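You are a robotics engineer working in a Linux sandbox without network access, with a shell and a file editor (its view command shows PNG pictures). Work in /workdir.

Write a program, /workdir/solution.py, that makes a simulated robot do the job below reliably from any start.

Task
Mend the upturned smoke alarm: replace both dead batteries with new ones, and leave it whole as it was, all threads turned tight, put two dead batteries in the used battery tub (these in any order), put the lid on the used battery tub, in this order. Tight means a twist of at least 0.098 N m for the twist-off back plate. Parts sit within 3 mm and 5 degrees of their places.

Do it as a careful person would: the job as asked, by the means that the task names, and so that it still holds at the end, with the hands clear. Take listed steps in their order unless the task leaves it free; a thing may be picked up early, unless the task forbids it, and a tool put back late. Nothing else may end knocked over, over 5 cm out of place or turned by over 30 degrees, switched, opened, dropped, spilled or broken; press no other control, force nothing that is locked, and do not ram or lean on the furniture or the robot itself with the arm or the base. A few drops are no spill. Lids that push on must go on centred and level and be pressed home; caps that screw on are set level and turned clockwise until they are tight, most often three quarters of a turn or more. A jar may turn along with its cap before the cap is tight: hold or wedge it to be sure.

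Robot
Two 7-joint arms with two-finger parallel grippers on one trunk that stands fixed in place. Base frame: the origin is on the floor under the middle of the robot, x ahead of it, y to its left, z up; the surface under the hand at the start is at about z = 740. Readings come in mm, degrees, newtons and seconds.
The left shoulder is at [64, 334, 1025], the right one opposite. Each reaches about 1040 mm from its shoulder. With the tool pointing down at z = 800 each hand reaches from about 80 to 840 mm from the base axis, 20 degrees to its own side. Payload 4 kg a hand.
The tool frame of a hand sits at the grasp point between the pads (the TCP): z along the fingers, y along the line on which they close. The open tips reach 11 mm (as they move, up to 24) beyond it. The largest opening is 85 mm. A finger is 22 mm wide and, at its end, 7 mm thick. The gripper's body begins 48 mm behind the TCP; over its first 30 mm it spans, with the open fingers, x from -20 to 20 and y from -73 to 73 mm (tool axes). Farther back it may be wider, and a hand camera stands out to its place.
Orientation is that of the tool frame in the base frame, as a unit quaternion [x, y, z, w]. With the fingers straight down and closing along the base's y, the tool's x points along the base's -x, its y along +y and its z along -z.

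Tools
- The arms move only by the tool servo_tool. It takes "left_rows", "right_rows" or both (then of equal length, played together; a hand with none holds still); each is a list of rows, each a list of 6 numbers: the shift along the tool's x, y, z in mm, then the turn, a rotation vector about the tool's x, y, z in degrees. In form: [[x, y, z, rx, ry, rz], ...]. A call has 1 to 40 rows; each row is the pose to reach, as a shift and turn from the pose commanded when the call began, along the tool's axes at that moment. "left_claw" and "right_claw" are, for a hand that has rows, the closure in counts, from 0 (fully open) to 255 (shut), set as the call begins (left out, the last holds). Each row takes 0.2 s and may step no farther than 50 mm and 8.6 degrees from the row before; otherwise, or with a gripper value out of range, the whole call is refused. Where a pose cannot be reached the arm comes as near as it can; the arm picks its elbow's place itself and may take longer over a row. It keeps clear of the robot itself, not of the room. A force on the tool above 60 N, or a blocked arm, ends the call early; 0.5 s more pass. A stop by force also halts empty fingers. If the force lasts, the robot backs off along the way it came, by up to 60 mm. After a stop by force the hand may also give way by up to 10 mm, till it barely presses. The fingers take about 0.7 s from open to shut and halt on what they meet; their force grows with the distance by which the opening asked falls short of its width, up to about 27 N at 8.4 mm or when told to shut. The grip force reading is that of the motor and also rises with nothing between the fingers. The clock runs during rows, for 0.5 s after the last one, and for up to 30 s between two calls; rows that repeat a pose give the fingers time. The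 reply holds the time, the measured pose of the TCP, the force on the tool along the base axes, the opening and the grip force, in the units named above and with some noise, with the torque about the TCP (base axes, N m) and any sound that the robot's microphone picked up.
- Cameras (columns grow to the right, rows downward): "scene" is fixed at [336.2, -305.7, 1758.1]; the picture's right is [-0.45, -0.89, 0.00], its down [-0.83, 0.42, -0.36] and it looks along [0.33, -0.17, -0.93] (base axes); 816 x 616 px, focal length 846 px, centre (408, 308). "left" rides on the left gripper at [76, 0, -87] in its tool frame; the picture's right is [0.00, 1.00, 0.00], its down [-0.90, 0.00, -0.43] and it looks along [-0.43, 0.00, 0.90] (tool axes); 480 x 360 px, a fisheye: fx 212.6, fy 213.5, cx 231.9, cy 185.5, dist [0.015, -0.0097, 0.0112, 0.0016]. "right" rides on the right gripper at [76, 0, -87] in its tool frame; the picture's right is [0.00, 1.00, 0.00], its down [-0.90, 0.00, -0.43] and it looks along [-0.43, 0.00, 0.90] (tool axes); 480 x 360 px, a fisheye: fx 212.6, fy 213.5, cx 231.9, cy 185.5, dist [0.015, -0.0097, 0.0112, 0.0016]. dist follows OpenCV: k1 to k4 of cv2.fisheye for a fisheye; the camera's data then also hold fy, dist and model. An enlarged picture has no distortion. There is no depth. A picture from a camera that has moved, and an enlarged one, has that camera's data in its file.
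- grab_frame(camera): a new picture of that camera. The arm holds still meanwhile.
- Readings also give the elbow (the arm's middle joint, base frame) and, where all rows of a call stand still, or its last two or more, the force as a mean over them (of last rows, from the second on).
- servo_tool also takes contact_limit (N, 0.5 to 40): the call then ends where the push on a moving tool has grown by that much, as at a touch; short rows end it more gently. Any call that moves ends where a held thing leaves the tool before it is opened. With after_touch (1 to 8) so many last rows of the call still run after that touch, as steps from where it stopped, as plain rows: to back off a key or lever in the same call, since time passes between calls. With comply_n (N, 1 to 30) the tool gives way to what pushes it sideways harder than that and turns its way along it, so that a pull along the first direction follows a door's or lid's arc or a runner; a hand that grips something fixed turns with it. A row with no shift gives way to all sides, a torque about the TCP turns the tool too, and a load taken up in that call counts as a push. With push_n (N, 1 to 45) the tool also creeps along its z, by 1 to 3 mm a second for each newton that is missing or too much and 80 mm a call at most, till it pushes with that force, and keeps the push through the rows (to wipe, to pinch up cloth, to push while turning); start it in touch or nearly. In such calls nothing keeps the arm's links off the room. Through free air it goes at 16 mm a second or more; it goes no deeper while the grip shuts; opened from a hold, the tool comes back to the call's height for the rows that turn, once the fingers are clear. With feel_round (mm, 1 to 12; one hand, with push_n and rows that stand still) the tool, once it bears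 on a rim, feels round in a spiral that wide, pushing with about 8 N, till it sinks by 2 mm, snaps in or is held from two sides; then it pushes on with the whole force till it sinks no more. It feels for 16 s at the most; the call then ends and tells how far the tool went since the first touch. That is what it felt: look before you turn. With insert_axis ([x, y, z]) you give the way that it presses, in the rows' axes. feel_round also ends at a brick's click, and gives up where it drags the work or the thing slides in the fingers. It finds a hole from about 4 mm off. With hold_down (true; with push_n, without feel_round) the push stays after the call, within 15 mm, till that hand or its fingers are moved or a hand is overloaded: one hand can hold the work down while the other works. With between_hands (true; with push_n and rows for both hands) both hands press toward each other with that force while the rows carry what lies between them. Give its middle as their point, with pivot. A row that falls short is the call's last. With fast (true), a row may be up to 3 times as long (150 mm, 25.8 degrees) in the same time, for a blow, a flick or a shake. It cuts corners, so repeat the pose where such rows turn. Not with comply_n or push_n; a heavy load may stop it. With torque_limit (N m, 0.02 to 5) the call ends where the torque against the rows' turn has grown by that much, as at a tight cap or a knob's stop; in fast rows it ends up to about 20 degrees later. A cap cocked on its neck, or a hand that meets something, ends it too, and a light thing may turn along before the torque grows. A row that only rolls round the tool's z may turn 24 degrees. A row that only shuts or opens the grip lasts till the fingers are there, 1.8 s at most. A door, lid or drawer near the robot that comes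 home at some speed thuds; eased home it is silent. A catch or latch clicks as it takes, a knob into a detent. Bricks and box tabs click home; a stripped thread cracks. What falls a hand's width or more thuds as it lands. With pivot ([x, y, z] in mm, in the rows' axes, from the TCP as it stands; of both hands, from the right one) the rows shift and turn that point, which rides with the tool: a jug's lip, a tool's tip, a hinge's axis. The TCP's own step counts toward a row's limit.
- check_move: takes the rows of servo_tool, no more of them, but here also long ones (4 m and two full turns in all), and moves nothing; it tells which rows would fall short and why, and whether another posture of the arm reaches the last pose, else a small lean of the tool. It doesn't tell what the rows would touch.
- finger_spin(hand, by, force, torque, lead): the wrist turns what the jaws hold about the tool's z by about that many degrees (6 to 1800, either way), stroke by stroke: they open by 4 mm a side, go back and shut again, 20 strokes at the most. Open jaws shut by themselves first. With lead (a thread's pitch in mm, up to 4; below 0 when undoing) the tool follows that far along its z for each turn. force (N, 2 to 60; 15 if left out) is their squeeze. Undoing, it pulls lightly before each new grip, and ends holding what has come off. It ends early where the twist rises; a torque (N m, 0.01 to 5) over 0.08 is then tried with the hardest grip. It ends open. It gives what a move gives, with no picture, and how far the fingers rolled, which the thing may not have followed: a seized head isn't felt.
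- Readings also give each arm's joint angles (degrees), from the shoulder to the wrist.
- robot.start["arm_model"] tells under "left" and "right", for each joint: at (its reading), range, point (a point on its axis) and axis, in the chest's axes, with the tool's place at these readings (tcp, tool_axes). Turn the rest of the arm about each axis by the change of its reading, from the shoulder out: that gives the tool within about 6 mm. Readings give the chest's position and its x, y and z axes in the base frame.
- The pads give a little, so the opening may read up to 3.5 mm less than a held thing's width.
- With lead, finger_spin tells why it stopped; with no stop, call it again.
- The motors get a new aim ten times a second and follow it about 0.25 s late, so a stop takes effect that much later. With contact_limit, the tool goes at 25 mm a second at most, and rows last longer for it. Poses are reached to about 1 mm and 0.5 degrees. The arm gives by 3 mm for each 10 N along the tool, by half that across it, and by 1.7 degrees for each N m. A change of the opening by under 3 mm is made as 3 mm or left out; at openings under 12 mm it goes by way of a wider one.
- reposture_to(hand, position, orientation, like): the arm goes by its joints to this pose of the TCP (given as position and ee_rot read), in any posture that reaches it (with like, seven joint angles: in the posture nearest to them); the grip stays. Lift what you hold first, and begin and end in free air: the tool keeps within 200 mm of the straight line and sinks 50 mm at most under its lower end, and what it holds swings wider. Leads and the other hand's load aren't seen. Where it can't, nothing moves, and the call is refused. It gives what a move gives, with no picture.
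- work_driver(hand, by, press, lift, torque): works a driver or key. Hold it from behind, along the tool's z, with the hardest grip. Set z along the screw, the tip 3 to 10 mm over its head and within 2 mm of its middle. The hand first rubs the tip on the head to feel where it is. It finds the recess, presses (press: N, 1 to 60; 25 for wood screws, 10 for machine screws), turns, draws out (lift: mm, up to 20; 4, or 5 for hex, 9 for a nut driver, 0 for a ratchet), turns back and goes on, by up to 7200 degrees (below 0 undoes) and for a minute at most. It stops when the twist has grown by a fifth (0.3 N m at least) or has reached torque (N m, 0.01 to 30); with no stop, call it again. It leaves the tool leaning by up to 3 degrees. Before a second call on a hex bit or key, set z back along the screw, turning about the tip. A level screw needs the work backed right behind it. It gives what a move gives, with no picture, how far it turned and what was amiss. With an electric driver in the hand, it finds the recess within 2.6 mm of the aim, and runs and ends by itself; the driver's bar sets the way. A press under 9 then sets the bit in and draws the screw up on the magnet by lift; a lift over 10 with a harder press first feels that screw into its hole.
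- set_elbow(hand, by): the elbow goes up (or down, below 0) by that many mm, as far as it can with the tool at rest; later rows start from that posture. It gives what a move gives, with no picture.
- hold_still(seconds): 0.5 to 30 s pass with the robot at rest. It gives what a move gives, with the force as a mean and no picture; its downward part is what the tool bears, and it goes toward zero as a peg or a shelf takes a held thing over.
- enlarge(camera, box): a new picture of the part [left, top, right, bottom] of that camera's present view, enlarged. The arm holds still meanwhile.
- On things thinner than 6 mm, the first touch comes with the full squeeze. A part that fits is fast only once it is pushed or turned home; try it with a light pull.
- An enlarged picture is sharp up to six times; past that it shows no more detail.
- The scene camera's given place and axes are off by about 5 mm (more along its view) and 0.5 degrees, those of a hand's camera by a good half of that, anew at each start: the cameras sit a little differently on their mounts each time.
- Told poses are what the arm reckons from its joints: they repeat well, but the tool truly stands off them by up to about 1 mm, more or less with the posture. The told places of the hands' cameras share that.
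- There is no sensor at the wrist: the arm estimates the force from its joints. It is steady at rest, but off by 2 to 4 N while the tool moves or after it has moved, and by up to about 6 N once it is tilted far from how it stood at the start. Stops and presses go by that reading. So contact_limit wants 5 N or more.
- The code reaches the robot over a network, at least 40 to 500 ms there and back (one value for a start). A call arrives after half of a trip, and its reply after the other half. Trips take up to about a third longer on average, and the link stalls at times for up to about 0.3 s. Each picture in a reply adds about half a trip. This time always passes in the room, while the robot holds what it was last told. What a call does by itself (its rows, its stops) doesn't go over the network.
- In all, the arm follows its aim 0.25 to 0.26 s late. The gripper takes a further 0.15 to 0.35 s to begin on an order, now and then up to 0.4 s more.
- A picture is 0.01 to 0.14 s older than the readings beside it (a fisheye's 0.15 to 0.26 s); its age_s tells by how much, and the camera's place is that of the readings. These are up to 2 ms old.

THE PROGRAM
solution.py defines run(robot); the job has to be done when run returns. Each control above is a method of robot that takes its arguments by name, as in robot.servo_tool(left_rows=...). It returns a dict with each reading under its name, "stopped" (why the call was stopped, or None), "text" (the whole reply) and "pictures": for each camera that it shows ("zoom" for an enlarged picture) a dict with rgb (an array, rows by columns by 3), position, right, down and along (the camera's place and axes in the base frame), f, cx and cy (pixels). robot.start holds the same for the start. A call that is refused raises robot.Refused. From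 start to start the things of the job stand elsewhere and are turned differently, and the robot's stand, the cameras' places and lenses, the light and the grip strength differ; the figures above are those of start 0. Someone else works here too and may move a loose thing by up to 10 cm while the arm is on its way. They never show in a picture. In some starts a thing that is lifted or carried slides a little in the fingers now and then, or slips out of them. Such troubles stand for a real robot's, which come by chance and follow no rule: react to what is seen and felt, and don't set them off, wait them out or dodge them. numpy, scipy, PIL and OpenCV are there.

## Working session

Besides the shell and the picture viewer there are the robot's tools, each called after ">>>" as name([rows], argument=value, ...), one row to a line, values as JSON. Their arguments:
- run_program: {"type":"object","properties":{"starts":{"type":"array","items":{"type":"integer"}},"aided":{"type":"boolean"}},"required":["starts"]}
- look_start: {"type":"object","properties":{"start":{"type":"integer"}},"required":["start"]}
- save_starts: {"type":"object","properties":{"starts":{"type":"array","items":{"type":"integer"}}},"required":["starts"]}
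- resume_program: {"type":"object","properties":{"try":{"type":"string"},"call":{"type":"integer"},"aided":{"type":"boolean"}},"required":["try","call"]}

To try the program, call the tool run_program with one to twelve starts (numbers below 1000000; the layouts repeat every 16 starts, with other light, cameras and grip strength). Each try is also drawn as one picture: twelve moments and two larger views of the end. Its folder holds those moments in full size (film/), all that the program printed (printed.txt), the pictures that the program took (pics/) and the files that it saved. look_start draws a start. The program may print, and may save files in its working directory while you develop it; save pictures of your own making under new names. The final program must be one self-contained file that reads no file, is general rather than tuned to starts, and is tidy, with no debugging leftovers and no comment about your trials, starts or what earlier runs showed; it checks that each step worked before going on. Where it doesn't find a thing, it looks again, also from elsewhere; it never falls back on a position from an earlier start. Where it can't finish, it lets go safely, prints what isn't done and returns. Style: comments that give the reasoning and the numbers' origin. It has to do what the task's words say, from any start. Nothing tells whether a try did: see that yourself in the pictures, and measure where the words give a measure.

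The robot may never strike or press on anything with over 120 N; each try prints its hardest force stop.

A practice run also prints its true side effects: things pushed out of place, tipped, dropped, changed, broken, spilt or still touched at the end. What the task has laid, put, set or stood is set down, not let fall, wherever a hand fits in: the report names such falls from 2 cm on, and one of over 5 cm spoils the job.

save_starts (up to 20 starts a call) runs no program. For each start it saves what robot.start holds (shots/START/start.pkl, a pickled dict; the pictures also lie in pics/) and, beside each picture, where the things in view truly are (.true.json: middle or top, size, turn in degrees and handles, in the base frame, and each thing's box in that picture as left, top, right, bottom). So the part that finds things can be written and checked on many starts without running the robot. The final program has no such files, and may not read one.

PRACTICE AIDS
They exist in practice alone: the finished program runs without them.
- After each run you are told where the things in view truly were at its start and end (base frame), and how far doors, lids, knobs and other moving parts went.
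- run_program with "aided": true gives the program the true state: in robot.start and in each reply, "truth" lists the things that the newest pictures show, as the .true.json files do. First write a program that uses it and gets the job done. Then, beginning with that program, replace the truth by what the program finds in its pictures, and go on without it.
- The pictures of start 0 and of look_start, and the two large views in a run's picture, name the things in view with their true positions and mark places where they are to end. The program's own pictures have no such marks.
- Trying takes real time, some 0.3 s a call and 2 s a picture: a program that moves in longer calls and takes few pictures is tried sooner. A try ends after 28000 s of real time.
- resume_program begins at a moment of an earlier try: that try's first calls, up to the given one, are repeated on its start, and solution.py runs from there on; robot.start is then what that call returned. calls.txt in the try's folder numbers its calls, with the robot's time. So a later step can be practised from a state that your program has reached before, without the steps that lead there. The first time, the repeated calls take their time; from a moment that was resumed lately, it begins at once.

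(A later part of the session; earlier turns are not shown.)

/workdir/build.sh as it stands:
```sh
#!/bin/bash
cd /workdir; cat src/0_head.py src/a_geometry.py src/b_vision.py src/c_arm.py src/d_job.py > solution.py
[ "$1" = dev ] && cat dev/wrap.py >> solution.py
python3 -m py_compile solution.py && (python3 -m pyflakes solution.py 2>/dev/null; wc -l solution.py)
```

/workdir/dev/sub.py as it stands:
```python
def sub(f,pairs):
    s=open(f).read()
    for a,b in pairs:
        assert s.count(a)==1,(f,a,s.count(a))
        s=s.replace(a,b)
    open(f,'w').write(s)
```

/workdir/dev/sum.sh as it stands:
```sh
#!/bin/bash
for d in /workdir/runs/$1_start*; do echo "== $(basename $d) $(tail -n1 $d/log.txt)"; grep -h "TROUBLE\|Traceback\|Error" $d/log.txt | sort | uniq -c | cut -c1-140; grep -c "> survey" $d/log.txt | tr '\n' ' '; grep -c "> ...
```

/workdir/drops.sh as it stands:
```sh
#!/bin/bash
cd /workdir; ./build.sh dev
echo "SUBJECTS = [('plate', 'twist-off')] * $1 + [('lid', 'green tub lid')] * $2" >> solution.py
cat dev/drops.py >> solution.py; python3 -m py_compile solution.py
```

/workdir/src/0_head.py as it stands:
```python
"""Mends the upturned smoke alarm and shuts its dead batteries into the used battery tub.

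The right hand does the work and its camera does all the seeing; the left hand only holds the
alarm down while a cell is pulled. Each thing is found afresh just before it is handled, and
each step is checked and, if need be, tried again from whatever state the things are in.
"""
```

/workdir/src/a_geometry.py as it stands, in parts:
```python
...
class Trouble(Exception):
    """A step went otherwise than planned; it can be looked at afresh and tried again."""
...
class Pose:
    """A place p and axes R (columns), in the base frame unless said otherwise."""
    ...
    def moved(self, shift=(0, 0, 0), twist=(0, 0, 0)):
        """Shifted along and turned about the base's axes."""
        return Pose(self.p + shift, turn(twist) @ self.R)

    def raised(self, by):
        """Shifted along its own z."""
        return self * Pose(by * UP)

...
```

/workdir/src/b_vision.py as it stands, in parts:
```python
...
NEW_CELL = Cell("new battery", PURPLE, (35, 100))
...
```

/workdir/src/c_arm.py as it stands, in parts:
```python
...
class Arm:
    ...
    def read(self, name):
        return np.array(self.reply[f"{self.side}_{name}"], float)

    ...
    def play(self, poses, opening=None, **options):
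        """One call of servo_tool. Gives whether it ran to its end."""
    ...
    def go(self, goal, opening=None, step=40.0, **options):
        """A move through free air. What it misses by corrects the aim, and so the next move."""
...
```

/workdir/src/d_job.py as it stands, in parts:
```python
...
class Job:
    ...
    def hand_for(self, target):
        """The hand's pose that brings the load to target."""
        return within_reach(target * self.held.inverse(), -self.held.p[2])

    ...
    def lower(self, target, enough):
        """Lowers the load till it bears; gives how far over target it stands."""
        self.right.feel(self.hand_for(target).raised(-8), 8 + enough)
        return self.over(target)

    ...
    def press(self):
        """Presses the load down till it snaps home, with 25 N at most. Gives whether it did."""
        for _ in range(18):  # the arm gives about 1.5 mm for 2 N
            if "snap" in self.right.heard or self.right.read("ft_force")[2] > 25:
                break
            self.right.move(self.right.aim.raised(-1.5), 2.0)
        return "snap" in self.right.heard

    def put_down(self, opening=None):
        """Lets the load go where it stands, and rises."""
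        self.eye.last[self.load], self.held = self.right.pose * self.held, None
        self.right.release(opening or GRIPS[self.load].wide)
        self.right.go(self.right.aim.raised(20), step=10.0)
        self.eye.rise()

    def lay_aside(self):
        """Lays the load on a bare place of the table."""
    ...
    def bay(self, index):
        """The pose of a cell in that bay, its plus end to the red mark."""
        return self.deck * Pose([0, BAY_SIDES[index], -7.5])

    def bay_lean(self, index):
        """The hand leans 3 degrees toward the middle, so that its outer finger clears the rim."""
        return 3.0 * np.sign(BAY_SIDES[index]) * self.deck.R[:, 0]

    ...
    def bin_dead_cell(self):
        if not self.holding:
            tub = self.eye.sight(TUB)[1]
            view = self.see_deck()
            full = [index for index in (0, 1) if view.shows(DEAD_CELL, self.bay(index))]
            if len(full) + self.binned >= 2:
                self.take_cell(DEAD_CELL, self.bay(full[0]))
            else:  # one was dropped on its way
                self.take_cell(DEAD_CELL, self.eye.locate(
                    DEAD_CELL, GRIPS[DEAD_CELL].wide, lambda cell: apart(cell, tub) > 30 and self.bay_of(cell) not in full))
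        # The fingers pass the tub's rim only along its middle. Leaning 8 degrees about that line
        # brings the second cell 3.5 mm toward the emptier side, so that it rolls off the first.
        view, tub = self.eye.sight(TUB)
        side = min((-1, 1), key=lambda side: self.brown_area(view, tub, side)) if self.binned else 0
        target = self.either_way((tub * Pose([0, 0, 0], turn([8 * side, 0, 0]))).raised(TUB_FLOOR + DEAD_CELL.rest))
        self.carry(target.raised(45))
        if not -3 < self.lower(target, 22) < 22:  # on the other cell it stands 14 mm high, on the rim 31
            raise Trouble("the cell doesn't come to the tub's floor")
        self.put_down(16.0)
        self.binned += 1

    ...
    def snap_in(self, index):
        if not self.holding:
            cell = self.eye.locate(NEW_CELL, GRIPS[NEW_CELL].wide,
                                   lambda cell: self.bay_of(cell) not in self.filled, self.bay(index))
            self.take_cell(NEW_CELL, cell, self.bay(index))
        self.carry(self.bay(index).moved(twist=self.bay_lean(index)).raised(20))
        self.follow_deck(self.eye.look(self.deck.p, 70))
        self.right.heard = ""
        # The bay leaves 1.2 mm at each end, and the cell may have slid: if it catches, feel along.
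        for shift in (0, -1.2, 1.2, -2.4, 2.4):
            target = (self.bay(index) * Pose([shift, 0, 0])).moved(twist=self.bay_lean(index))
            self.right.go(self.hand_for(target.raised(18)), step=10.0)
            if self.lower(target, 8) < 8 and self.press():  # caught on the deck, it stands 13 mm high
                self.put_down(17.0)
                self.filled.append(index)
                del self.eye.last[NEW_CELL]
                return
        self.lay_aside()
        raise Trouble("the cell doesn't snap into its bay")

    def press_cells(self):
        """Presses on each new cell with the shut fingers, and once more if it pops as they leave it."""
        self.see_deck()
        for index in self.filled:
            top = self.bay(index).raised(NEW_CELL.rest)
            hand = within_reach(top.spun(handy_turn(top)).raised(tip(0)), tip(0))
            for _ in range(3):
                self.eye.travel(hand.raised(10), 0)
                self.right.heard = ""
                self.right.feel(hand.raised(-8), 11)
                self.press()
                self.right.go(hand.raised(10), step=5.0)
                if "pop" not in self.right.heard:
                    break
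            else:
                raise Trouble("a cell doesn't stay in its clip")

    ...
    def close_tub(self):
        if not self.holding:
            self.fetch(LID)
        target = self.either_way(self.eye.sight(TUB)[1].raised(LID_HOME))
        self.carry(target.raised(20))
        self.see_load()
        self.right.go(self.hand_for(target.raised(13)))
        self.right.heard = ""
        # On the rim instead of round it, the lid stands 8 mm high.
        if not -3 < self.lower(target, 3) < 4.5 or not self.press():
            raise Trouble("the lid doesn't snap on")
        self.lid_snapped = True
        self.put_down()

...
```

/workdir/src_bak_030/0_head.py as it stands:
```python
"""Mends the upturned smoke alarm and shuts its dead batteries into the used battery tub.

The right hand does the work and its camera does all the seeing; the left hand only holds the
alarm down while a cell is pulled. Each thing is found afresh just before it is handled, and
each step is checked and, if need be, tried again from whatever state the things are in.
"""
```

```bash
cd /workdir && dev/sum.sh 037 | paste - - | cut -c1-200 | head -20; for s in 85 86; do n=$(grep -n "> close_tub" runs/037_start$s/log.txt | head -1 | cut -d: -f1); echo == $s; tail -n +$n runs/037_start$s/log.txt | grep -v "^>\|view" | sed 's/(right hand).*as muc//' | cut -c1-150 | awk '/fit tub/{f=1} f' | head -42; done
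```

```text
== 037_start82 END calls 259 views 53 real 348	1 22 0.34 -0.10 13.81 0.60 -1.34 0.63 1.86    table 739.86 
== 037_start83 END calls 256 views 53 real 359	      1 <  feel TROUBLE it slipped out of the fingers
      1 <  lay_aside TROUBLE it slipped out of the fingers	      1 <  lower TROUBLE it slipped out of the fingers
      1 <  take_plate_off TROUBLE it slipped out of the fingers	1 22 TROUBLE -0.31 12.43 0.26 -0.27 0.28 1.58    table 739.36 
== 037_start84 END calls 252 views 53 real 390	1 22 0.19 -0.64 13.64 -0.32 0.04 0.16 1.29    table 739.76 
== 037_start85 END calls 266 views 56 real 364	      1 <  close_tub TROUBLE the lid doesn't snap on
1 23 0.02 -0.25 13.73 0.25 -0.00 3.35 6.01 0.50    table 739.76 	== 037_start86 END calls 278 views 57 real 384
      1 <  close_tub TROUBLE the lid doesn't snap on	1 23 0.17 -0.22 13.73 0.34 -0.47 0.19 7.63 1.70    table 740.16 
== 037_start87 END calls 258 views 53 real 365	1 22 0.15 -0.20 14.13 0.03 -0.41 0.07 1.44    table 739.46 
== 037_start88 END calls 262 views 53 real 394	1 22 -0.06 0.00 13.22 1.31 0.80 0.15 1.26    table 739.96 
== 037_start89 END calls 258 views 53 real 370	1 22 0.42 -0.01 14.14 0.43 -0.04 -0.45 1.52    table 739.56 
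== 037_start90 END calls 254 views 53 real 369	1 22 -0.60 0.09 13.92 0.25 0.22 0.35 1.43    table 739.56 
== 037_start91 END calls 259 views 53 real 362	1 22 -0.05 0.38 13.81 -0.40 -0.63 0.25 1.28    table 739.66 
== 037_start92 END calls 257 views 53 real 375	1 22 0.30 0.16 13.34 -0.42 0.36 0.62 1.45    table 740.06 
== 037_start93 END calls 266 views 53 real 370	1 22 0.01 0.05 13.17 0.42 -0.52 0.24 0.95    table 740.06 
== 85
    fit tub 1 [ 406.9 -265.4  775. ] y29.9 l[0. 0.] q0.72  TRUE d=[-1.1  0.6 17. ] dy=-179.1 tilt 0
      #242 t426 r [ 406.2 -265.3  849.9] y-150.2 F [-0.2  0.1 -0.4] Tz -0.16 op 57.5   
      #243 t429 r [ 406.3 -265.6  808.5] y-150.2 F [0.5 0.  0.5] Tz 0.05 op 57.5 {'contact_limit': 10}  
    fit lid 1 [ 406.7 -265.3  797.7] y-150.2 l[-0.2  0.2] q0.95  TRUE d=[-0.3 -0.3  4.7] dy=179.8 tilt 0
    fit lid 1 [ 406.6 -265.3  797.6] y-150.2 l[-0.2  0.2] q0.94  TRUE d=[-0.4 -0.3  4.6] dy=179.8 tilt 0
    fit lid 1 [ 411.9 -262.3  797.6] y-150.2 l[-0.1 -0.1] q0.61  TRUE d=[4.9 2.7 4.6] dy=179.8 tilt 0
    fit lid 1 [ 404.  -266.8  797.6] y-150.2 l[-0.  -0.3] q0.63  TRUE d=[-3.  -1.8  4.6] dy=179.8 tilt 0
<  see_load 
   held [ -0.5  -0.1 -10.8] y0.0 l[-0.1  0. ]  TRUE d=[-0.3 -0.3  4.7] dy=179.8 tilt 0
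      #245 t430 r [ 406.4 -266.   802.1] y-150.2 F [-0.1 -1.3 -0.3] Tz 0.07 op 57.5   
      #246 t432 r [ 407.1 -265.8  796.7] y-150.2 F [ 0.  -0.4  0. ] Tz 0.02 op 57.5 {'contact_limit': 6}  
      #247 t434 r [ 407.1 -266.3  799.7] y-150.2 F [0.5 0.  0. ] Tz -0.05 op 57.5   
      #248 t435 r [ 406.9 -266.3  795.1] y-150.2 F [-0.3 -0.6 -0.6] Tz -0.04 op 57.5 {'contact_limit': 6}  
<  feel 14.01
<  lower 6.01
<  close_tub TROUBLE the lid doesn't snap on
      #249 t436 r [ 406.4 -265.4  850.2] y-150.2 F [-0.4 -0.9  1. ] Tz 0.02 op 57.5   
      #250 t438 r [ 328.6 -310.3  850.2] y-150.2 F [0.7 0.1 0.2] Tz -0.07 op 57.5   
<  inspect ( [ 406.9 -265.4  775. ] y31.5 l[0. 0.])
    fit tub 1 [ 406.9 -265.3  775. ] y30.0 l[0. 0.] q0.79  TRUE d=[-0.1 -0.3 17. ] dy=-180.0 tilt 0
      #252 t440 r [ 406.4 -265.5  850.2] y-149.7 F [ 0.2 -0.9  0.7] Tz 0.01 op 57.5   
      #253 t443 r [ 406.6 -265.6  809.3] y-149.7 F [-0.7 -0.3  0.8] Tz 0.04 op 57.5 {'contact_limit': 10}  
    fit lid 1 [ 407.  -265.1  798.5] y-149.7 l[ 0.2 -0. ] q0.94  TRUE d=[-0.  -0.1  4.5] dy=-179.7 tilt 0
    fit lid 1 [ 406.9 -265.1  798.4] y-149.7 l[0.1 0. ] q0.94  TRUE d=[-0.1 -0.1  4.4] dy=-179.7 tilt 0
    fit lid 1 [ 412.1 -262.1  798.4] y-149.7 l[ 0.2 -0.2] q0.60  TRUE d=[5.1 2.9 4.4] dy=-179.7 tilt 0
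    fit lid 1 [ 404.3 -266.7  798.3] y-149.7 l[ 0.3 -0.4] q0.63  TRUE d=[-2.7 -1.7  4.3] dy=-179.7 tilt 0
<  see_load 
   held [ -0.6  -0.2 -10.8] y0.1 l[-0.1  0.1]  TRUE d=[-0.  -0.1  4.5] dy=-179.7 tilt 0
      #255 t444 r [ 406.5 -266.   801.9] y-150.2 F [-0.6 -0.7  0. ] Tz 0.01 op 57.5   
      #256 t446 r [ 406.7 -265.8  789.6] y-150.2 F [ 0.8 -0.2  0.8] Tz 0.05 op 57.5 {'contact_limit': 6}  heard: snap
<  feel 8.50
<  lower 0.50
<  press True
      #257 t447 r [ 406.9 -265.9  789.9] y-150.2 F [ 0.8 -0.2  0.8] Tz 0.04 op 57.5   
      #258 t449 r [ 407.  -265.8  790. ] y-150.2 F [-0.4  0.   0.5] Tz 0.02 op 71.5 {'right_claw': 40}  
      #259 t450 r [ 407.  -265.8  789.9] y-150.2 F [-0.3  0.   0.5] Tz 0.02 op 71.5   
      #260 t451 r [ 406.4 -265.6  810.2] y-150.2 F [ 0.9 -0.1 -0.4] Tz -0.02 op 71.5   
      #261 t453 r [ 406.1 -265.   849.9] y-150.3 F [ 1.  -1.5  0.8] Tz -0.1 op 71.5   
      #262 t454 r [ 329.3 -310.9  849.9] y-149.9 F [0.7 0.  0.5] Tz -0.07 op 44.8 {'right_claw': 120}  
<  inspect ( [ 408.4 -265.3  776.8] y29.3 l[0. 0.])
    fit lid 1 [ 408.3 -264.6  776.8] y29.7 l[0. 0.] q0.55  TRUE d=[0.3 0.4 3.8] dy=-0.3 tilt 0
      #264 t457 r [ 408.4 -264.1  849.9] y-150.5 F [-0.2  0.2  0.5] Tz -0.21 op 71.5 {'right_claw': 40}  
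== 86
    fit tub 1 [ 618.4 -230.8  775.4] y24.5 l[0. 0.] q0.75  TRUE d=[ 0.4  0.2 17.4] dy=0.5 tilt 0
      #248 t436 r [ 618.3 -230.9  850.4] y-155.8 F [-0.5  2.7  0.5] Tz 0.12 op 57.8   
      #249 t439 r [ 618.1 -230.9  809.4] y-155.8 F [ 0.2 -2.1  2.6] Tz 0.07 op 57.8 {'contact_limit': 10}  
    fit lid 1 [ 618.7 -231.2  797.6] y-155.7 l[ 0.1 -0.2] q0.86  TRUE d=[ 0.7 -1.2  5.6] dy=-179.7 tilt 0
    fit lid 1 [ 618.7 -231.1  797.5] y-155.8 l[ 0.1 -0.2] q0.91  TRUE d=[ 0.7 -1.1  5.5] dy=-179.8 tilt 0
    fit lid 1 [ 621.9 -229.7  797.6] y-155.8 l[ 0.1 -0.3] q0.61  TRUE d=[3.9 0.3 5.6] dy=-179.8 tilt 0
    fit lid 1 [ 612.9 -233.8  797.4] y-155.8 l[ 0.3 -0.8] q0.59  TRUE d=[-5.1 -3.8  5.4] dy=-179.8 tilt 0
<  see_load 
   held [ -0.4   0.5 -11.8] y0.0 l[-0.   0.2]  TRUE d=[ 0.7 -1.2  5.6] dy=-179.7 tilt 0
      #251 t440 r [ 617.5 -230.7  803.7] y-155.2 F [-0.1 -0.5  1.5] Tz 0.05 op 57.8   
      #252 t442 r [ 617.9 -230.3  798.2] y-155.2 F [0.8 0.  4.1] Tz 0.11 op 57.8 {'contact_limit': 6}  
      #253 t443 r [ 617.8 -230.7  801.2] y-155.2 F [0.7 0.7 1.2] Tz 0.1 op 57.8   
      #254 t444 r [ 618.4 -230.8  798.1] y-155.7 F [0.6 1.  0.9] Tz 0.05 op 57.8 {'contact_limit': 6}  
<  feel 15.63
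<  lower 7.63
<  close_tub TROUBLE the lid doesn't snap on
      #255 t446 r [ 617.9 -231.   850.1] y-155.8 F [1.5 0.1 1. ] Tz -0.01 op 57.8   
      #256 t448 r [ 536.2 -268.8  850.3] y-155.8 F [1.4 0.9 1.8] Tz 0.06 op 57.8   
<  inspect ( [ 619.7 -230.8  775.4] y25.2 l[0. 0.])
    fit tub 1 [ 619.1 -231.4  775.4] y24.2 l[0. 0.] q0.77  TRUE d=[ 0.1 -0.4 17.4] dy=0.2 tilt 0
      #258 t450 r [ 618.3 -231.   850. ] y-155.8 F [1.4 0.7 2.2] Tz 0.08 op 57.8   
      #259 t453 r [ 618.5 -230.8  810.2] y-155.8 F [-0.3  1.2  3.2] Tz 0.1 op 57.8 {'contact_limit': 10}  
    fit lid 1 [ 618.9 -230.7  798.9] y-155.7 l[ 0.2 -0.1] q0.84  TRUE d=[-0.1 -0.7  5.9] dy=-179.7 tilt 0
    fit lid 1 [ 618.8 -230.7  798.4] y-155.7 l[ 0.5 -0.8] q0.71  TRUE d=[-0.2 -0.7  5.4] dy=-179.7 tilt 0
    fit lid 1 [ 624.2 -228.3  798.7] y-155.8 l[ 0.3 -0.5] q0.60  TRUE d=[5.2 1.7 5.7] dy=-179.8 tilt 0
    fit lid 1 [ 615.3 -232.3  798.6] y-155.8 l[ 0.4 -0.6] q0.62  TRUE d=[-3.7 -2.3  5.6] dy=-179.8 tilt 0
<  see_load 
   held [ -0.4   0.1 -11.3] y0.0 l[-0.1  0.4]  TRUE d=[-0.1 -0.7  5.9] dy=-179.7 tilt 0
      #261 t454 r [ 618.5 -231.3  803.8] y-155.8 F [ 1.2  0.7 -1.1] Tz 0.19 op 57.8   
      #262 t456 r [ 618.6 -231.1  791.7] y-155.8 F [2.9 2.8 3. ] Tz 0.13 op 57.8 {'contact_limit': 6}  
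<  feel 9.70
<  lower 1.70
      #263 t457 r [ 618.8 -231.1  791.6] y-155.8 F [2.1 2.5 5.9] Tz 0.11 op 57.8   
      #264 t459 r [ 619.  -231.1  791.6] y-155.8 F [1.5 2.3 7.5] Tz 0.1 op 57.8   
      #265 t460 r [ 619.3 -231.1  791.4] y-155.8 F [1.1 2.2 9. ] Tz 0.08 op 57.8   
      #266 t461 r [ 619.6 -231.1  791.2] y-155.8 F [ 1.1  2.2 11.3] Tz 0.07 op 57.8   
      #267 t462 r [ 619.8 -231.   791.1] y-155.8 F [ 1.6  1.7 12.6] Tz 0.08 op 57.8   
      #268 t464 r [ 619.8 -231.1  790.4] y-155.8 F [-1.5 -0.4 13.5] Tz 0.09 op 57.8   heard: snap
<  press True
      #269 t465 r [ 620.  -231.   790.8] y-155.8 F [0.5 0.  2.9] Tz 0.07 op 57.8   
      #270 t466 r [ 619.6 -231.1  790.2] y-155.8 F [0.  0.  2.2] Tz 0.07 op 71.4 {'right_claw': 40}  
      #271 t467 r [ 619.7 -231.1  790.3] y-155.8 F [0.  0.  2.2] Tz 0.08 op 71.4   
```

```bash
cd /workdir && cat > /tmp/e.py <<'E'
exec(open('dev/sub.py').read())
s = open('src/d_job.py').read()
a = s.index('        self.right.heard = ""\n        # The bay leaves'); b = s.index('    def press_cells(')
s = s[:a] + '''        # The bay leaves 1.2 mm at each end, and the cell may have slid. Caught on the deck, it stands 13 mm high.
        shifts = [(along, 0) for along in (0, -1.2, 1.2, -2.4, 2.4)]
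        if not self.snap_home(self.bay(index).moved(twist=self.bay_lean(index)), shifts, 13):
            self.lay_aside()
            raise Trouble("the cell doesn't snap into its bay")
        self.put_down(17.0)
        self.filled.append(index)
        del self.eye.last[NEW_CELL]

''' + s[b:]
a = s.index('        self.right.go(self.hand_for(target.raised(13)))'); b = s.index('        self.lid_snapped = True')
s = s[:a] + '''        # The lid has under 1 mm of play. On the rim instead of round it, it stands 8 mm high.
        if not self.snap_home(target, [(0, 0), (0, 0.8), (0, -0.8), (0.8, 0), (-0.8, 0)], 8):
            raise Trouble("the lid doesn't snap on")
''' + s[b:]
open('src/d_job.py', 'w').write(s)
sub('src/d_job.py', [
('''    def put_down(self, opening=None):''', '''    def snap_home(self, target, shifts, caught):
        """Lowers the load to target and presses it home. Gives whether it snapped.

        caught is how high it stands where it misses; then the next of the shifts is tried.
        """
        self.right.heard = ""
        for x, y in shifts:
            aside = target * Pose([x, y, 0])
            self.right.go(self.hand_for(aside.raised(caught + 5)), step=10.0)
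            height = self.lower(aside, 0.6 * caught)
            if height < -3:  # nothing is there
                break
            if height < 0.6 * caught and self.press():
                return True
        return False

    def put_down(self, opening=None):'''),
('''        if not -3 < self.lower(target, 22) < 22:  # on the other cell it stands 14 mm high, on the rim 31
''', '''        # On the other cell it stands 14 mm high, on the rim 31, and on the bare table 4 mm low.
        if not -2 < self.lower(target, 22) < 22:
'''),
])
E
python3 /tmp/e.py && grep -h "<  lower" runs/0{25,26,30,36,37}_start*/log.txt | awk '{print $3}' | sort -n | head -12 | tr '\n' ' '; cat dev/drops.py
```

```text
-1.34 -0.79 -0.69 -0.64 -0.63 -0.62 -0.60 -0.58 -0.57 -0.52 -0.52 -0.51 
# ======================================================================== DEV ONLY: drop statistics
def _truth(job, name, near):
    job.eye.travel(job.right.aim.at_height(job.eye.clear + 60), 85)
    job.eye.look(near.at_height(750).p, 150)
    t = [t for t in _S['truth'] if name in t['name']]
    return t[0] if t else None
def _run(robot):
    import os
    rng = np.random.default_rng(int.from_bytes(os.urandom(4), 'little'))
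    job = Job(robot); steps = job.steps()
    for s in steps[:2]: job.insist(*s)
    for shape, name in SUBJECTS:
        shape = dict(plate=PLATE, lid=LID)[shape]
        try:
            job.fetch(shape); here = job.right.pose * job.held
            if shape is PLATE:
                other = job.locked; r = rng.uniform(42, 105); yaw = here.yaw; z = job.eye.table + 72.5
            else:
                other = job.eye.sight(TUB)[1]; here = job.right.pose * job.held; r = rng.uniform(25, 80); yaw = here.yaw; z = here.p[2]
            way = unit((here.p - other.p) * [1, 1, 0])
            if shape is LID and rng.random() < 0.4:
                way = turn(rng.uniform(-90, 90) * UP) @ way; print('side', end=' ')
            job.carry(flat(other.p + r * way, yaw).at_height(z))
            job.right.width = 0; job.right.play([job.right.aim], GRIPS[shape].width + 5); job.right.play([job.right.aim] * 3)
            near = job.right.pose * job.held
            job.withdraw()
            t = _truth(job, name, near)
            _log('DROPPED', name, round(r), t and (t['centre'], t['tilt']))
            print('DROPPED', name, round(r), t and (round(t['centre'][2]), t['tilt']), end=' ')
            def again():
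                if not job.holding: job.fetch(shape)
                job.lay_aside()
            job.bad_spots = []
            n = _S['n']; done = []
            ok = job.insist('recover', lambda: (again(), done.append(1)), lambda: bool(done))
            t = _truth(job, name, job.eye.last[shape])
            print('->', ok, _S['n'] - n, t and (round(t['centre'][2]), t['tilt']))
            if not ok: break
        except Trouble as e:
            print('TROUBLE', e); job.withdraw()
    job.finish()
```

```bash
cd /workdir && ./drops.sh 0 6
```

```text
1361 solution.py
```

>>> run_program(starts=[94,95,96,97], aided=true)

```text
start 94: the program ran to its end; ended at 1232 s after 533 calls; force stops 0; side effects: sv tub was pushed out of place; picture: runs/038_start94/film.png
truly, at the start (base frame, mm): fresh battery middle [550.0, -503.0, 751.0], turned -114.0 degrees; fresh battery middle [593.0, -523.0, 751.0], turned 66.0 degrees; twist-off back plate middle [700.0, -420.0, 795.0], turned -90.0 degrees; dead battery middle [715.0, -421.0, 783.0], turned -90.0 degrees; used battery tub top [540.0, -256.0, 744.0], turned 78.0 degrees; used battery tub middle [540.0, -256.0, 758.0], turned 78.0 degrees; orange terminal plug middle [596.0, -41.0, 756.0], turned -90.0 degrees; yellow terminal plug middle [596.0, -93.0, 756.0], turned -90.0 degrees; white terminal plug middle [596.0, 11.0, 756.0], turned -90.0 degrees; red fuse carrier middle [654.0, -41.0, 756.0], turned -90.0 degrees; red fuse carrier middle [654.0, -93.0, 756.0], turned -90.0 degrees; grey relay middle [654.0, 11.0, 758.0], turned -90.0 degrees; blue terminal plug middle [596.0, 63.0, 756.0], turned -90.0 degrees; grey relay middle [654.0, 63.0, 758.0], turned -90.0 degrees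; brass thumb nut middle [712.0, -41.0, 753.0], turned -90.0 degrees; wing nut middle [712.0, -93.0, 755.0], turned -90.0 degrees
truly, at the end (base frame, mm): fresh battery middle [550.0, -503.0, 751.0], turned -114.0 degrees; fresh battery middle [593.0, -523.0, 751.0], turned 66.0 degrees; twist-off back plate middle [565.0, -384.0, 744.0], turned -15.0 degrees; dead battery middle [686.0, -421.0, 783.0], turned -88.0 degrees; dead battery middle [715.0, -420.0, 783.0], turned -88.0 degrees; used battery tub top [578.0, -180.0, 744.0], turned 72.0 degrees; used battery tub middle [578.0, -180.0, 758.0], turned 72.0 degrees; green tub lid middle [602.0, -105.0, 776.0], turned -124.0 degrees; yellow terminal plug middle [596.0, -93.0, 756.0], turned -90.0 degrees; red fuse carrier middle [656.0, -93.0, 757.0], turned -90.0 degrees; orange terminal plug middle [596.0, -41.0, 756.0], turned -92.0 degrees; red fuse carrier middle [654.0, -41.0, 756.0], turned -90.0 degrees; wing nut middle [712.0, -93.0, 755.0], turned -90.0 degrees; white terminal plug middle [596.0, 11.0, 756.0], turned -90.0 degrees; grey relay middle [654.0, 11.0, 758.0], turned -90.0 degrees; brass thumb nut middle [712.0, -41.0, 753.0], turned -90.0 degrees
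side DROPPED green tub lid 40 (745, 180) -> True 25 (745, 180)
side DROPPED green tub lid 49 (745, 0) -> True 25 (745, 0)
DROPPED green tub lid 42 (763, 40) -> True 83 (745, 0)
DROPPED green tub lid 43 (745, 180) -> True 25 (745, 180)
side DROPPED green tub lid 72 (745, 180) -> True 25 (745, 180)
DROPPED green tub lid 54 (776, 171) While trying to recover: the pictures of the lid don't agree
While trying to recover: the lid is nowhere to be seen
While trying to recover: the lid is nowhere to be seen
While trying to recover: the pictures of the lid don't agree
While trying to recover: the lid is nowhere to be seen
While trying to recover: the pictures of the lid don't agree
While trying to recover: the pictures of the lid don't agree
-> False 186 (776, 171)

start 95: the program ran to its end; ended at 951 s after 452 calls; force stops 0; side effects: none; picture: runs/038_start95/film.png
truly, at the start (base frame, mm): fresh battery middle [557.0, -598.0, 751.0], turned -53.0 degrees; fresh battery middle [596.0, -570.0, 751.0], turned 127.0 degrees; twist-off back plate middle [650.0, -420.0, 795.0], turned -90.0 degrees; used battery tub top [500.0, -338.0, 744.0], turned 48.0 degrees; used battery tub middle [500.0, -338.0, 758.0], turned 48.0 degrees; upturned smoke alarm middle [650.0, -420.0, 771.0], turned -90.0 degrees; small clear tray middle [577.0, -584.0, 746.0], turned -53.0 degrees; yellow terminal plug middle [546.0, -93.0, 756.0], turned -90.0 degrees; orange terminal plug middle [546.0, -41.0, 756.0], turned -90.0 degrees; white terminal plug middle [546.0, 11.0, 756.0], turned -90.0 degrees; red fuse carrier middle [604.0, -93.0, 756.0], turned -90.0 degrees; red fuse carrier middle [604.0, -41.0, 756.0], turned -90.0 degrees; blue terminal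 plug middle [546.0, 63.0, 756.0], turned -90.0 degrees; grey relay middle [604.0, 11.0, 758.0], turned -90.0 degrees; grey relay middle [604.0, 63.0, 758.0], turned -90.0 degrees; wing nut middle [662.0, -93.0, 755.0], turned -90.0 degrees
truly, at the end (base frame, mm): fresh battery middle [557.0, -598.0, 751.0], turned -53.0 degrees; fresh battery middle [596.0, -570.0, 751.0], turned 127.0 degrees; twist-off back plate middle [517.0, -457.0, 744.0], turned 14.0 degrees; dead battery middle [635.0, -420.0, 783.0], turned -90.0 degrees; dead battery middle [664.0, -420.0, 783.0], turned -90.0 degrees; used battery tub top [502.0, -338.0, 744.0], turned 49.0 degrees; used battery tub middle [502.0, -338.0, 758.0], turned 49.0 degrees; green tub lid middle [720.0, -540.0, 745.0], turned 120.0 degrees; upturned smoke alarm middle [649.0, -420.0, 771.0], turned -90.0 degrees; battery leaflet middle [914.0, -483.0, 873.0], turned -92.0 degrees; small clear tray middle [577.0, -584.0, 746.0], turned -53.0 degrees; blue terminal plug middle [546.0, 63.0, 756.0], turned -90.0 degrees; white terminal plug middle [546.0, 11.0, 756.0], turned -90.0 degrees; orange terminal plug middle [546.0, -41.0, 756.0], turned -90.0 degrees; grey relay middle [604.0, 63.0, 758.0], turned -90.0 degrees; grey relay middle [604.0, 11.0, 758.0], turned -90.0 degrees
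DROPPED green tub lid 50 (764, 23) -> True 50 (745, 0)
DROPPED green tub lid 40 (765, 25) -> True 46 (745, 0)
DROPPED green tub lid 28 (775, 8) -> True 46 (745, 0)
side DROPPED green tub lid 53 (751, 6) While trying to recover: it slipped out of the fingers
-> True 61 (745, 0)
DROPPED green tub lid 58 (767, 23) -> True 46 (745, 0)
DROPPED green tub lid 43 (765, 25) -> True 48 (745, 0)

start 96: the program ran to its end; ended at 586 s after 289 calls; force stops 0; side effects: none; picture: runs/038_start96/film.png
truly, at the start (base frame, mm): fresh battery middle [664.0, -639.0, 751.0], turned -53.0 degrees; fresh battery middle [702.0, -610.0, 751.0], turned 127.0 degrees; twist-off back plate middle [700.0, -420.0, 795.0], turned -90.0 degrees; dead battery middle [714.0, -421.0, 783.0], turned -90.0 degrees; used battery tub top [693.0, -233.0, 744.0], turned 92.0 degrees; used battery tub middle [693.0, -233.0, 758.0], turned 92.0 degrees; yellow terminal plug middle [596.0, -93.0, 756.0], turned -90.0 degrees; orange terminal plug middle [596.0, -41.0, 756.0], turned -90.0 degrees; white terminal plug middle [596.0, 11.0, 756.0], turned -90.0 degrees; blue terminal plug middle [596.0, 63.0, 756.0], turned -90.0 degrees; red fuse carrier middle [654.0, -93.0, 756.0], turned -90.0 degrees; red fuse carrier middle [654.0, -41.0, 756.0], turned -90.0 degrees; grey relay middle [654.0, 11.0, 758.0], turned -90.0 degrees; grey relay middle [654.0, 63.0, 758.0], turned -90.0 degrees; brass thumb nut middle [712.0, -41.0, 753.0], turned -90.0 degrees; wing nut middle [712.0, -93.0, 755.0], turned -90.0 degrees
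truly, at the end (base frame, mm): fresh battery middle [664.0, -639.0, 751.0], turned -53.0 degrees; fresh battery middle [702.0, -610.0, 751.0], turned 127.0 degrees; twist-off back plate middle [561.0, -421.0, 744.0], turned 1.0 degrees; dead battery middle [686.0, -421.0, 783.0], turned -89.0 degrees; dead battery middle [715.0, -420.0, 783.0], turned -89.0 degrees; used battery tub top [691.0, -233.0, 744.0], turned 95.0 degrees; used battery tub middle [691.0, -233.0, 758.0], turned 95.0 degrees; green tub lid middle [794.0, -170.0, 749.0], turned -70.0 degrees; display unit middle [783.0, -67.0, 757.0], turned -90.0 degrees; wing nut middle [712.0, -93.0, 755.0], turned -90.0 degrees; brass thumb nut middle [712.0, -41.0, 753.0], turned -90.0 degrees; red fuse carrier middle [654.0, -93.0, 756.0], turned -90.0 degrees; blue zone card middle [770.0, 11.0, 766.0], turned -90.0 degrees; red fuse carrier middle [654.0, -41.0, 756.0], turned -90.0 degrees; dark parts holder middle [695.0, -15.0, 748.0], turned -90.0 degrees; brass thumb nut middle [712.0, 11.0, 753.0], turned -90.0 degrees
DROPPED green tub lid 66 (771, 21) While trying to recover: it slipped out of the fingers
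While trying to recover: it slipped out of the fingers
-> True 92 (745, 0)
DROPPED green tub lid 45 (768, 24) While trying to recover: it slipped out of the fingers
-> True 57 (745, 0)
side DROPPED green tub lid 59 (749, 177) While trying to recover: the pictures of the lid don't agree
While trying to recover: the pictures of the lid don't agree
While trying to recover: the pictures of the lid don't agree
While trying to recover: the pictures of the lid don't agree
While trying to recover: the pictures of the lid don't agree
While trying to recover: the pictures of the lid don't agree
While trying to recover: the pictures of the lid don't agree
-> False 32 (749, 177)

start 97: the program ran to its end; ended at 809 s after 391 calls; force stops 0; side effects: none; picture: runs/038_start97/film.png
truly, at the start (base frame, mm): fresh battery middle [583.0, -548.0, 751.0], turned -97.0 degrees; fresh battery middle [631.0, -555.0, 751.0], turned 83.0 degrees; twist-off back plate middle [650.0, -420.0, 795.0], turned -90.0 degrees; dead battery middle [665.0, -421.0, 783.0], turned -90.0 degrees; used battery tub top [573.0, -245.0, 744.0], turned -117.0 degrees; used battery tub middle [573.0, -245.0, 758.0], turned -117.0 degrees; orange terminal plug middle [546.0, -41.0, 756.0], turned -90.0 degrees; yellow terminal plug middle [546.0, -93.0, 756.0], turned -90.0 degrees; white terminal plug middle [546.0, 11.0, 756.0], turned -90.0 degrees; blue terminal plug middle [546.0, 63.0, 756.0], turned -90.0 degrees; red fuse carrier middle [604.0, -41.0, 756.0], turned -90.0 degrees; red fuse carrier middle [604.0, -93.0, 756.0], turned -90.0 degrees; grey relay middle [604.0, 11.0, 758.0], turned -90.0 degrees; upturned smoke alarm middle [650.0, -420.0, 771.0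], turned -90.0 degrees; grey relay middle [604.0, 63.0, 758.0], turned -90.0 degrees; small clear tray middle [607.0, -551.0, 746.0], turned -97.0 degrees
truly, at the end (base frame, mm): fresh battery middle [583.0, -548.0, 751.0], turned -97.0 degrees; fresh battery middle [631.0, -555.0, 751.0], turned 83.0 degrees; twist-off back plate middle [511.0, -421.0, 744.0], turned 0.0 degrees; dead battery middle [636.0, -421.0, 783.0], turned -89.0 degrees; dead battery middle [665.0, -420.0, 783.0], turned -89.0 degrees; used battery tub top [579.0, -249.0, 744.0], turned -121.0 degrees; used battery tub middle [579.0, -249.0, 758.0], turned -121.0 degrees; green tub lid middle [733.0, -563.0, 745.0], turned -60.0 degrees; small clear tray middle [607.0, -551.0, 746.0], turned -97.0 degrees; upturned smoke alarm middle [650.0, -420.0, 771.0], turned -89.0 degrees; battery leaflet middle [900.0, -367.0, 873.0], turned -89.0 degrees; blue terminal plug middle [559.0, 94.0, 756.0], turned -96.0 degrees; white terminal plug middle [553.0, 43.0, 756.0], turned -96.0 degrees; orange terminal plug middle [548.0, -9.0, 756.0], turned -96.0 degrees; yellow terminal plug middle [542.0, -61.0, 756.0], turned -96.0 degrees; grey relay middle [616.0, 88.0, 758.0], turned -96.0 degrees
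DROPPED green tub lid 36 (745, 180) -> True 25 (745, 180)
DROPPED green tub lid 36 (781, 180) -> True 24 (745, 180)
side DROPPED green tub lid 74 (745, 180) While trying to recover: it slipped out of the fingers
-> True 54 (745, 180)
DROPPED green tub lid 54 (766, 154) -> True 51 None
DROPPED green tub lid 36 (781, 180) -> True 23 (745, 180)
DROPPED green tub lid 55 (769, 150) -> True 56 (745, 180)
```

```bash
cd /workdir; ls; cat build.sh; wc -l src/*; ls runs | tail -20
```

```text
__pycache__
build.sh
dev
drops.sh
exp.sh
fault.sh
m0.png
m1.png
m2.png
m3.png
pics
runs
shots
solution.py
src
src_bak_030
start0
v.png
v1.png
#!/bin/bash
cd /workdir; cat src/0_head.py src/a_geometry.py src/b_vision.py src/c_arm.py src/d_job.py > solution.py
[ "$1" = dev ] && cat dev/wrap.py >> solution.py
python3 -m py_compile solution.py && (python3 -m pyflakes solution.py 2>/dev/null; wc -l solution.py)
    6 src/0_head.py
  101 src/a_geometry.py
  354 src/b_vision.py
  310 src/c_arm.py
  528 src/d_job.py
 1299 total
036_start75
036_start79
036_start80
036_start81
037_start82
037_start83
037_start84
037_start85
037_start86
037_start87
037_start88
037_start89
037_start90
037_start91
037_start92
037_start93
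038_start94
038_start95
038_start96
038_start97
```

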